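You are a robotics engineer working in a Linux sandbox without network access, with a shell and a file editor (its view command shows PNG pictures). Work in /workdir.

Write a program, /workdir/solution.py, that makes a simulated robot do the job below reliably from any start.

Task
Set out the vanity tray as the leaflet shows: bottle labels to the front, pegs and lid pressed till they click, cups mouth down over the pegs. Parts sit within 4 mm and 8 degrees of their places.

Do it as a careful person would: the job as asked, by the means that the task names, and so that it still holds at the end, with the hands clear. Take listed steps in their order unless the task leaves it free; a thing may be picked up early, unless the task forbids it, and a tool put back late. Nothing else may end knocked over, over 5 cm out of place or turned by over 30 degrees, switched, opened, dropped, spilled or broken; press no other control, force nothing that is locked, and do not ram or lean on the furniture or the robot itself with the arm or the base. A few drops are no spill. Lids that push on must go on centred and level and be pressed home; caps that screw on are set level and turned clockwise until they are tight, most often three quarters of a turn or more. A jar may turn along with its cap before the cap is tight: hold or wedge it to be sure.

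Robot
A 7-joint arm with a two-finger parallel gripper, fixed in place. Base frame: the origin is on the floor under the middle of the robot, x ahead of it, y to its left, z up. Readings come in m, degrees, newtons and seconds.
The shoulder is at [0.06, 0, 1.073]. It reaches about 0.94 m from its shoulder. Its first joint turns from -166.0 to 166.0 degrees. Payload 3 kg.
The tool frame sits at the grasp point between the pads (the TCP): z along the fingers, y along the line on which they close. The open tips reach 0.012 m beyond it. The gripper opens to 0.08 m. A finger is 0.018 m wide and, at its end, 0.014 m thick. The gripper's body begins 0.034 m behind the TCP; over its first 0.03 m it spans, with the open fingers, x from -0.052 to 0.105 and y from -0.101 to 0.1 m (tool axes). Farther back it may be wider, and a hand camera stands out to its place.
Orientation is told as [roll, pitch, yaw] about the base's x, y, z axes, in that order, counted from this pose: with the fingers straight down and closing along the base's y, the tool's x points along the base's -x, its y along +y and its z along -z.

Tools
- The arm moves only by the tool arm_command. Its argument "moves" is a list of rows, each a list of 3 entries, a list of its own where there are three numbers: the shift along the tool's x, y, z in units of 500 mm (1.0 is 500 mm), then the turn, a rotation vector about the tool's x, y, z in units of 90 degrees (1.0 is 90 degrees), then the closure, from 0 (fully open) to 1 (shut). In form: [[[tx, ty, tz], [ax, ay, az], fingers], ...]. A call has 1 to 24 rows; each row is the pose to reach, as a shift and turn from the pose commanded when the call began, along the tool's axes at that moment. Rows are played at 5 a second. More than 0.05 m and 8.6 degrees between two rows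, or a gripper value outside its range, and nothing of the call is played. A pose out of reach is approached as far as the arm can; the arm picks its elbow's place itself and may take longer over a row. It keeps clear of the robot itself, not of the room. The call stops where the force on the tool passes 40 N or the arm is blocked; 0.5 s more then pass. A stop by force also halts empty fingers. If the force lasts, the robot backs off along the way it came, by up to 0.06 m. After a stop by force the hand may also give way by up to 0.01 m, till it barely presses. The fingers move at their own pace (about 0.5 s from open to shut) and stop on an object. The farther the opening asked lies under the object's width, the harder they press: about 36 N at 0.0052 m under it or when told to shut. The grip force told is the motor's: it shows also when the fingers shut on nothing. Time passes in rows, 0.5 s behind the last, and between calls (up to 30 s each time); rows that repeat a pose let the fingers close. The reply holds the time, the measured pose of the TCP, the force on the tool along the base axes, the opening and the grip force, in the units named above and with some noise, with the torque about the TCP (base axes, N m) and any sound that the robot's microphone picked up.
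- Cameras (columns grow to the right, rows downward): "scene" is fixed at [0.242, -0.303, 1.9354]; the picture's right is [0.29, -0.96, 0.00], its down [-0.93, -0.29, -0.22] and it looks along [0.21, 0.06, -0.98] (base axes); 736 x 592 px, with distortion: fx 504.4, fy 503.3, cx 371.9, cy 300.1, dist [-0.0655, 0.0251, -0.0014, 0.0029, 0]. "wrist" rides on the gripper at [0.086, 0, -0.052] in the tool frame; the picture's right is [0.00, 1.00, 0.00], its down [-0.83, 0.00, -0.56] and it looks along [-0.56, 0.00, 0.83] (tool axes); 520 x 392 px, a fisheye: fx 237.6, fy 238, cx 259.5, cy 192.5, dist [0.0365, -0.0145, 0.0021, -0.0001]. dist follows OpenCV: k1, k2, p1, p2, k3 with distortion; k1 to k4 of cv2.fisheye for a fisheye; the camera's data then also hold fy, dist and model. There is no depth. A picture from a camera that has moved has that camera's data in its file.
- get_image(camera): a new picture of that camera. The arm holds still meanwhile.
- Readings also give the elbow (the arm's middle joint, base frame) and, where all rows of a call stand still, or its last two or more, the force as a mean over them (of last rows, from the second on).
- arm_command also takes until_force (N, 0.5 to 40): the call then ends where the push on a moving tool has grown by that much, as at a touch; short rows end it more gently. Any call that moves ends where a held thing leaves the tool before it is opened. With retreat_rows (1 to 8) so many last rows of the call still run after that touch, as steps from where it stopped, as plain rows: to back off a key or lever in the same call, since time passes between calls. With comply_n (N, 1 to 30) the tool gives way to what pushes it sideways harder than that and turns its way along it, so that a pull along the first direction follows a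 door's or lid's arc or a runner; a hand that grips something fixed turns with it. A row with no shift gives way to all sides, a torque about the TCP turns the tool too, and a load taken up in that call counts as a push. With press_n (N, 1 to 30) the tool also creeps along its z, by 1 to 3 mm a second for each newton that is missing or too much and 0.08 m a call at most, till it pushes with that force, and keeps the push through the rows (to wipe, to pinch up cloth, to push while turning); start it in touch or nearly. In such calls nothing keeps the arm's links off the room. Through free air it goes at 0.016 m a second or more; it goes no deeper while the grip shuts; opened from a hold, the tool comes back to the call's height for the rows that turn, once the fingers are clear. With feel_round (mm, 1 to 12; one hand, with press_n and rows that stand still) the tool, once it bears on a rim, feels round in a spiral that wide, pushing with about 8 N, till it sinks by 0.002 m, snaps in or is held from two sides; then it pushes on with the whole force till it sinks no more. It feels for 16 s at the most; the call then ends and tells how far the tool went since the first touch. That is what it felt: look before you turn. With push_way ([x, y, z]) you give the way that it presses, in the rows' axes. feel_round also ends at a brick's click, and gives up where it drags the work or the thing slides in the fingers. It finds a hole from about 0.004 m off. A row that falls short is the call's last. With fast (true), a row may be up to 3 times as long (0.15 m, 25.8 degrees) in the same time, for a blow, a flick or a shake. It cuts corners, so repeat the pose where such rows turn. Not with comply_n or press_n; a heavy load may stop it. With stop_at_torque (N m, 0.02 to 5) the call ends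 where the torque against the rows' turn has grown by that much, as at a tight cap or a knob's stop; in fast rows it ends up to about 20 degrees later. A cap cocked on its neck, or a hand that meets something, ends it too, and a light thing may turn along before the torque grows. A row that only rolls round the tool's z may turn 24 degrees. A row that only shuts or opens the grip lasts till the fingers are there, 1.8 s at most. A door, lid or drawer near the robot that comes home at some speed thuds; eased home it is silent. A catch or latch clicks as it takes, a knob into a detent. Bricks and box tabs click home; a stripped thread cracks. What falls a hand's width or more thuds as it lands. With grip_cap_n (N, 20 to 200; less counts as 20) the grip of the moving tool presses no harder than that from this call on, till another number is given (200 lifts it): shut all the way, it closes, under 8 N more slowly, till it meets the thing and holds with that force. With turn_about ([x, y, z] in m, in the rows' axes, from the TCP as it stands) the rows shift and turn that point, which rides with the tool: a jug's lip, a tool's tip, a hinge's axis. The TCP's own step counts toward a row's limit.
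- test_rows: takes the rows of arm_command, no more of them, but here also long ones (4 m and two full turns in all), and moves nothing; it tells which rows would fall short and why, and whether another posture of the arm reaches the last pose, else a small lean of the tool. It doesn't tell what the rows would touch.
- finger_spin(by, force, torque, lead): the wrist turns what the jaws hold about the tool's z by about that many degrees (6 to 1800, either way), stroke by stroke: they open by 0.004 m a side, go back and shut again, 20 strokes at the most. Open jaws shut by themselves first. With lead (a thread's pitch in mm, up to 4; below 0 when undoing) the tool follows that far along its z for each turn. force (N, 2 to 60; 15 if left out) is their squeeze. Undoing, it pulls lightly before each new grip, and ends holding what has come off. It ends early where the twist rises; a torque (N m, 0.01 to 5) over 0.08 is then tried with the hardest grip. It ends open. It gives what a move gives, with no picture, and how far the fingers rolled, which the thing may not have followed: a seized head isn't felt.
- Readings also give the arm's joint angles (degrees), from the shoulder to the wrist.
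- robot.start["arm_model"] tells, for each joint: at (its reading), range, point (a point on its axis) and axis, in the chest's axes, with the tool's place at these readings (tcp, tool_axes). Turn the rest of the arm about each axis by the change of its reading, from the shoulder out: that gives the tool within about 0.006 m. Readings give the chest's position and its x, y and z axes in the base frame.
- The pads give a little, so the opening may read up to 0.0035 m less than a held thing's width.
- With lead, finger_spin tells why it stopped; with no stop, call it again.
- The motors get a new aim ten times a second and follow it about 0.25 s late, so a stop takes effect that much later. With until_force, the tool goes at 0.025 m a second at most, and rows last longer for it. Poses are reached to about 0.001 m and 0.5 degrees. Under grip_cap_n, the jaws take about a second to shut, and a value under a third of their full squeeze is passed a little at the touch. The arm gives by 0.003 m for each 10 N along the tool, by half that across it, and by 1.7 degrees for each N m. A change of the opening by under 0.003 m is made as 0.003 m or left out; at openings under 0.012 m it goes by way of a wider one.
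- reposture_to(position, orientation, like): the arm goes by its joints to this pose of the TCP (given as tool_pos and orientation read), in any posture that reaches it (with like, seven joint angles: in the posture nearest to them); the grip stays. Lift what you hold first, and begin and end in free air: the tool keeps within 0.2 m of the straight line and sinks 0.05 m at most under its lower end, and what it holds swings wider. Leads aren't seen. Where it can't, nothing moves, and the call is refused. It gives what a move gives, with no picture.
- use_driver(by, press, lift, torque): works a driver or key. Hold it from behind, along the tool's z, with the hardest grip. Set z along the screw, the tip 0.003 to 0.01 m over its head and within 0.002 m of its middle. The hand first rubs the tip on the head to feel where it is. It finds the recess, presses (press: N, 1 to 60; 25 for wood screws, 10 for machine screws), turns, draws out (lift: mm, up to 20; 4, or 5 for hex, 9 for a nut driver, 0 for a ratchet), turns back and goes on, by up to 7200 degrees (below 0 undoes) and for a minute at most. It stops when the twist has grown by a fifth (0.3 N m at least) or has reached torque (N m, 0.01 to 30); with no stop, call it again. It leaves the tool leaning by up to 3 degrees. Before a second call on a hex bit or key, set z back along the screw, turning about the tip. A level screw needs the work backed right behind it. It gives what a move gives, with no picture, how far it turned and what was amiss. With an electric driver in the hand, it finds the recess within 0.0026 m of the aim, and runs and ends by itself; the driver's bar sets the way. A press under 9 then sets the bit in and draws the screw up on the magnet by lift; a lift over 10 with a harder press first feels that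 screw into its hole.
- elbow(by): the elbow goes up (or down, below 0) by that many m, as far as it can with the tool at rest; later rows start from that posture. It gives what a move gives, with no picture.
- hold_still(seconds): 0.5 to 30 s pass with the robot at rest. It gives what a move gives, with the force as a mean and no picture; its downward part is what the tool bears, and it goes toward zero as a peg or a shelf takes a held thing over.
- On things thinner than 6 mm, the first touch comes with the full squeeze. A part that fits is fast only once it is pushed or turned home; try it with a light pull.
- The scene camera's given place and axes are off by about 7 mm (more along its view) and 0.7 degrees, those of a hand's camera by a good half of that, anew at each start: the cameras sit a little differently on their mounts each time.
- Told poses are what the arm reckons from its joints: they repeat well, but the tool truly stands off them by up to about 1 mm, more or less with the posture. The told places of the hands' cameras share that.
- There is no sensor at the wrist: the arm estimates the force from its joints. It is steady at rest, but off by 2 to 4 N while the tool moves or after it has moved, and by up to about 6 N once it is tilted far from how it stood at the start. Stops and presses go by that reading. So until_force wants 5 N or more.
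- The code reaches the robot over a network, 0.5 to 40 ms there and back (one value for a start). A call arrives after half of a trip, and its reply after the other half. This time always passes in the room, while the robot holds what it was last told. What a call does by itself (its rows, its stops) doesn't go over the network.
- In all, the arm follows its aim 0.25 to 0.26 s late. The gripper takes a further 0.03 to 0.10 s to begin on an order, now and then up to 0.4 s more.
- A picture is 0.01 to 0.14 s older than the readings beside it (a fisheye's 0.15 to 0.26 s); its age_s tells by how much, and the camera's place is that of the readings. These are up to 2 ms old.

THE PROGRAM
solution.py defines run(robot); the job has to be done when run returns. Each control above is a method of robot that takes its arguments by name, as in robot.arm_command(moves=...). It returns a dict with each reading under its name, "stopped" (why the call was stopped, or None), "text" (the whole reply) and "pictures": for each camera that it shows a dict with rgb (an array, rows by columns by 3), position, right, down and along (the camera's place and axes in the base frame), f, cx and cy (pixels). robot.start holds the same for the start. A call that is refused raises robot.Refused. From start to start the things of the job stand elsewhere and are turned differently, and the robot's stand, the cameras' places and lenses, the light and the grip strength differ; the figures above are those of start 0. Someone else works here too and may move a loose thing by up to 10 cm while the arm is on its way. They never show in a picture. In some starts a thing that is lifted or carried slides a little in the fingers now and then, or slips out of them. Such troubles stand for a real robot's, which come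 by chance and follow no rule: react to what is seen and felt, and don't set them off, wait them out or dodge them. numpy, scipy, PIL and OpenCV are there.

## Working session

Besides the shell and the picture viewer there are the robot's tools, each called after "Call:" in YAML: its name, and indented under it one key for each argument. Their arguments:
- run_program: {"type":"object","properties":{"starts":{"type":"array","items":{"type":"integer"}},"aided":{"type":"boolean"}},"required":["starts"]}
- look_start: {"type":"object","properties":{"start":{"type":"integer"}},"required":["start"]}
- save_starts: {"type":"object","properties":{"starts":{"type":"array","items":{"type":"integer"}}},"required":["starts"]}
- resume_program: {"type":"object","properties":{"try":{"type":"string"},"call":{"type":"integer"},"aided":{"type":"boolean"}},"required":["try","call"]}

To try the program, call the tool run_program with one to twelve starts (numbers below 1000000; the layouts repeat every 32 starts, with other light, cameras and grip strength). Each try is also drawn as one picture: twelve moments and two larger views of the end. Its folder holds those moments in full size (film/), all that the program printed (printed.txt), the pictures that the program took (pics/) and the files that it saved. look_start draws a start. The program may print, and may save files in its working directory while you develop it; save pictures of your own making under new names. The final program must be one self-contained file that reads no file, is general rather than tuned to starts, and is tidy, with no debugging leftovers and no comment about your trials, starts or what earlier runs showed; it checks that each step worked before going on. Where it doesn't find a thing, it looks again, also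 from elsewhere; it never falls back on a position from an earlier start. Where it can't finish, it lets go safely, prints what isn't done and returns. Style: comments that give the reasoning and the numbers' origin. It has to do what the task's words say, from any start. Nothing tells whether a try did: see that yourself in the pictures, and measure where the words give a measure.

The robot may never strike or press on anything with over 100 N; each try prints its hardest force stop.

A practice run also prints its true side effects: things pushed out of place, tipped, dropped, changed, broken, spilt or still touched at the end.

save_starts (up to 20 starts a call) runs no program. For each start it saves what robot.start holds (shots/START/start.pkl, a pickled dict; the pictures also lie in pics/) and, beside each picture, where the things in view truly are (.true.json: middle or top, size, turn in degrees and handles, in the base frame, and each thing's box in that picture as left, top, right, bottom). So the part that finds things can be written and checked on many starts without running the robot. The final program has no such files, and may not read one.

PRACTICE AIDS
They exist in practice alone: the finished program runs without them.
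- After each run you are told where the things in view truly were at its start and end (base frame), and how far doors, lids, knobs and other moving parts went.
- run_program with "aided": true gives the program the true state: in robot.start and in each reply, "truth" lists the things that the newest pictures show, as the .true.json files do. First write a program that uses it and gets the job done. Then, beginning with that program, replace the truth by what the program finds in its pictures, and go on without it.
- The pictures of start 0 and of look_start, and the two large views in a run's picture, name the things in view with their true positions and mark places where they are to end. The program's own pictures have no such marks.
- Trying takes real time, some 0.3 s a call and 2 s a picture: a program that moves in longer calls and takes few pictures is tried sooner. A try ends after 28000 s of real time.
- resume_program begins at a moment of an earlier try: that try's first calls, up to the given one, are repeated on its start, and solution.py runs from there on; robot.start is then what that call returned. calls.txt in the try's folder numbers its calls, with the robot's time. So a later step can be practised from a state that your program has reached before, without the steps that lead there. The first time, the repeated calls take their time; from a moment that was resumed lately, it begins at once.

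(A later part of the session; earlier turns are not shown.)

View /workdir/runs/048_start327/film.png

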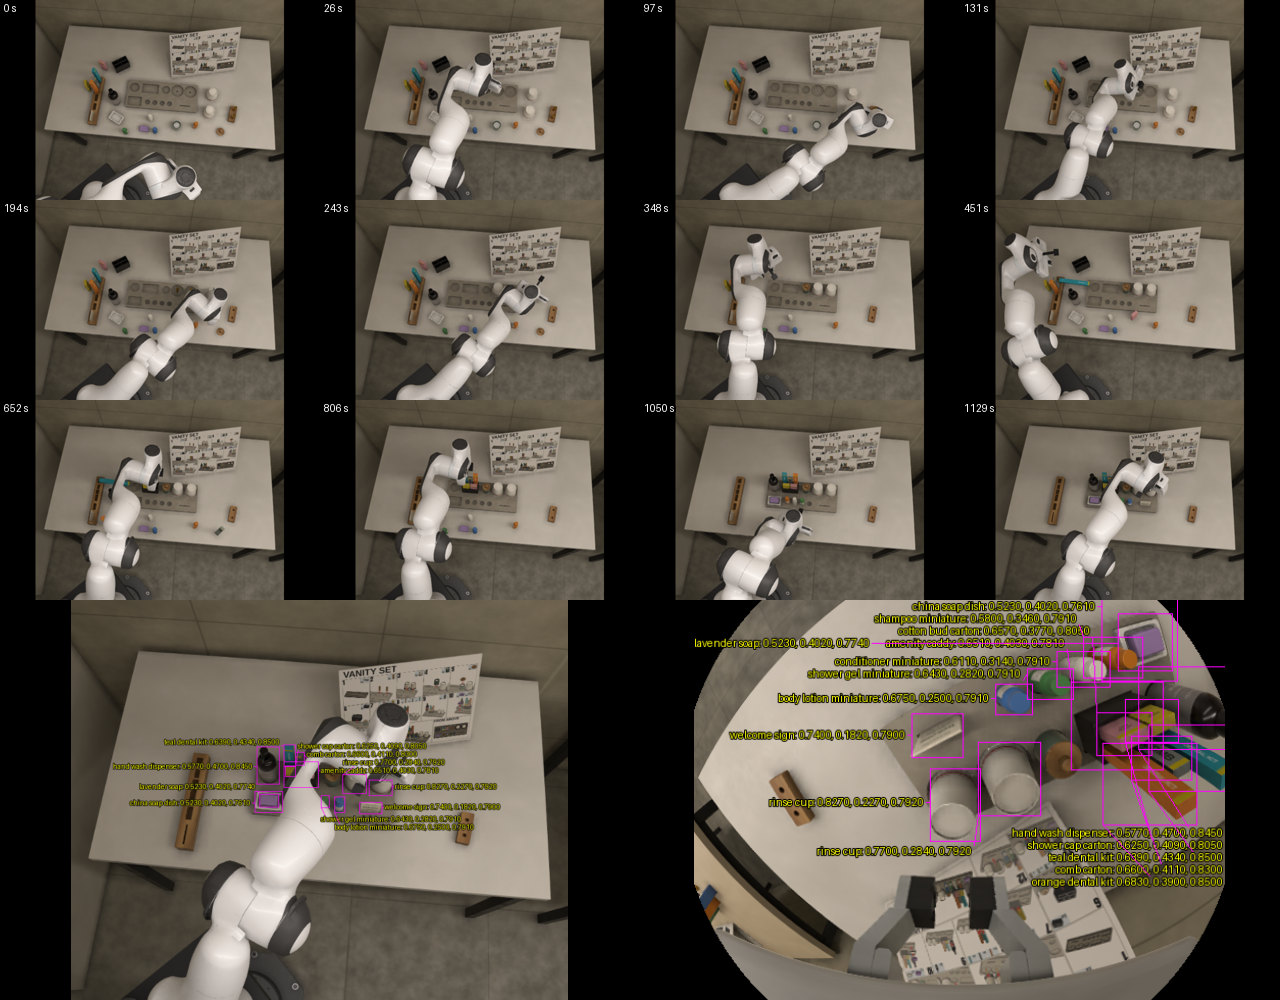

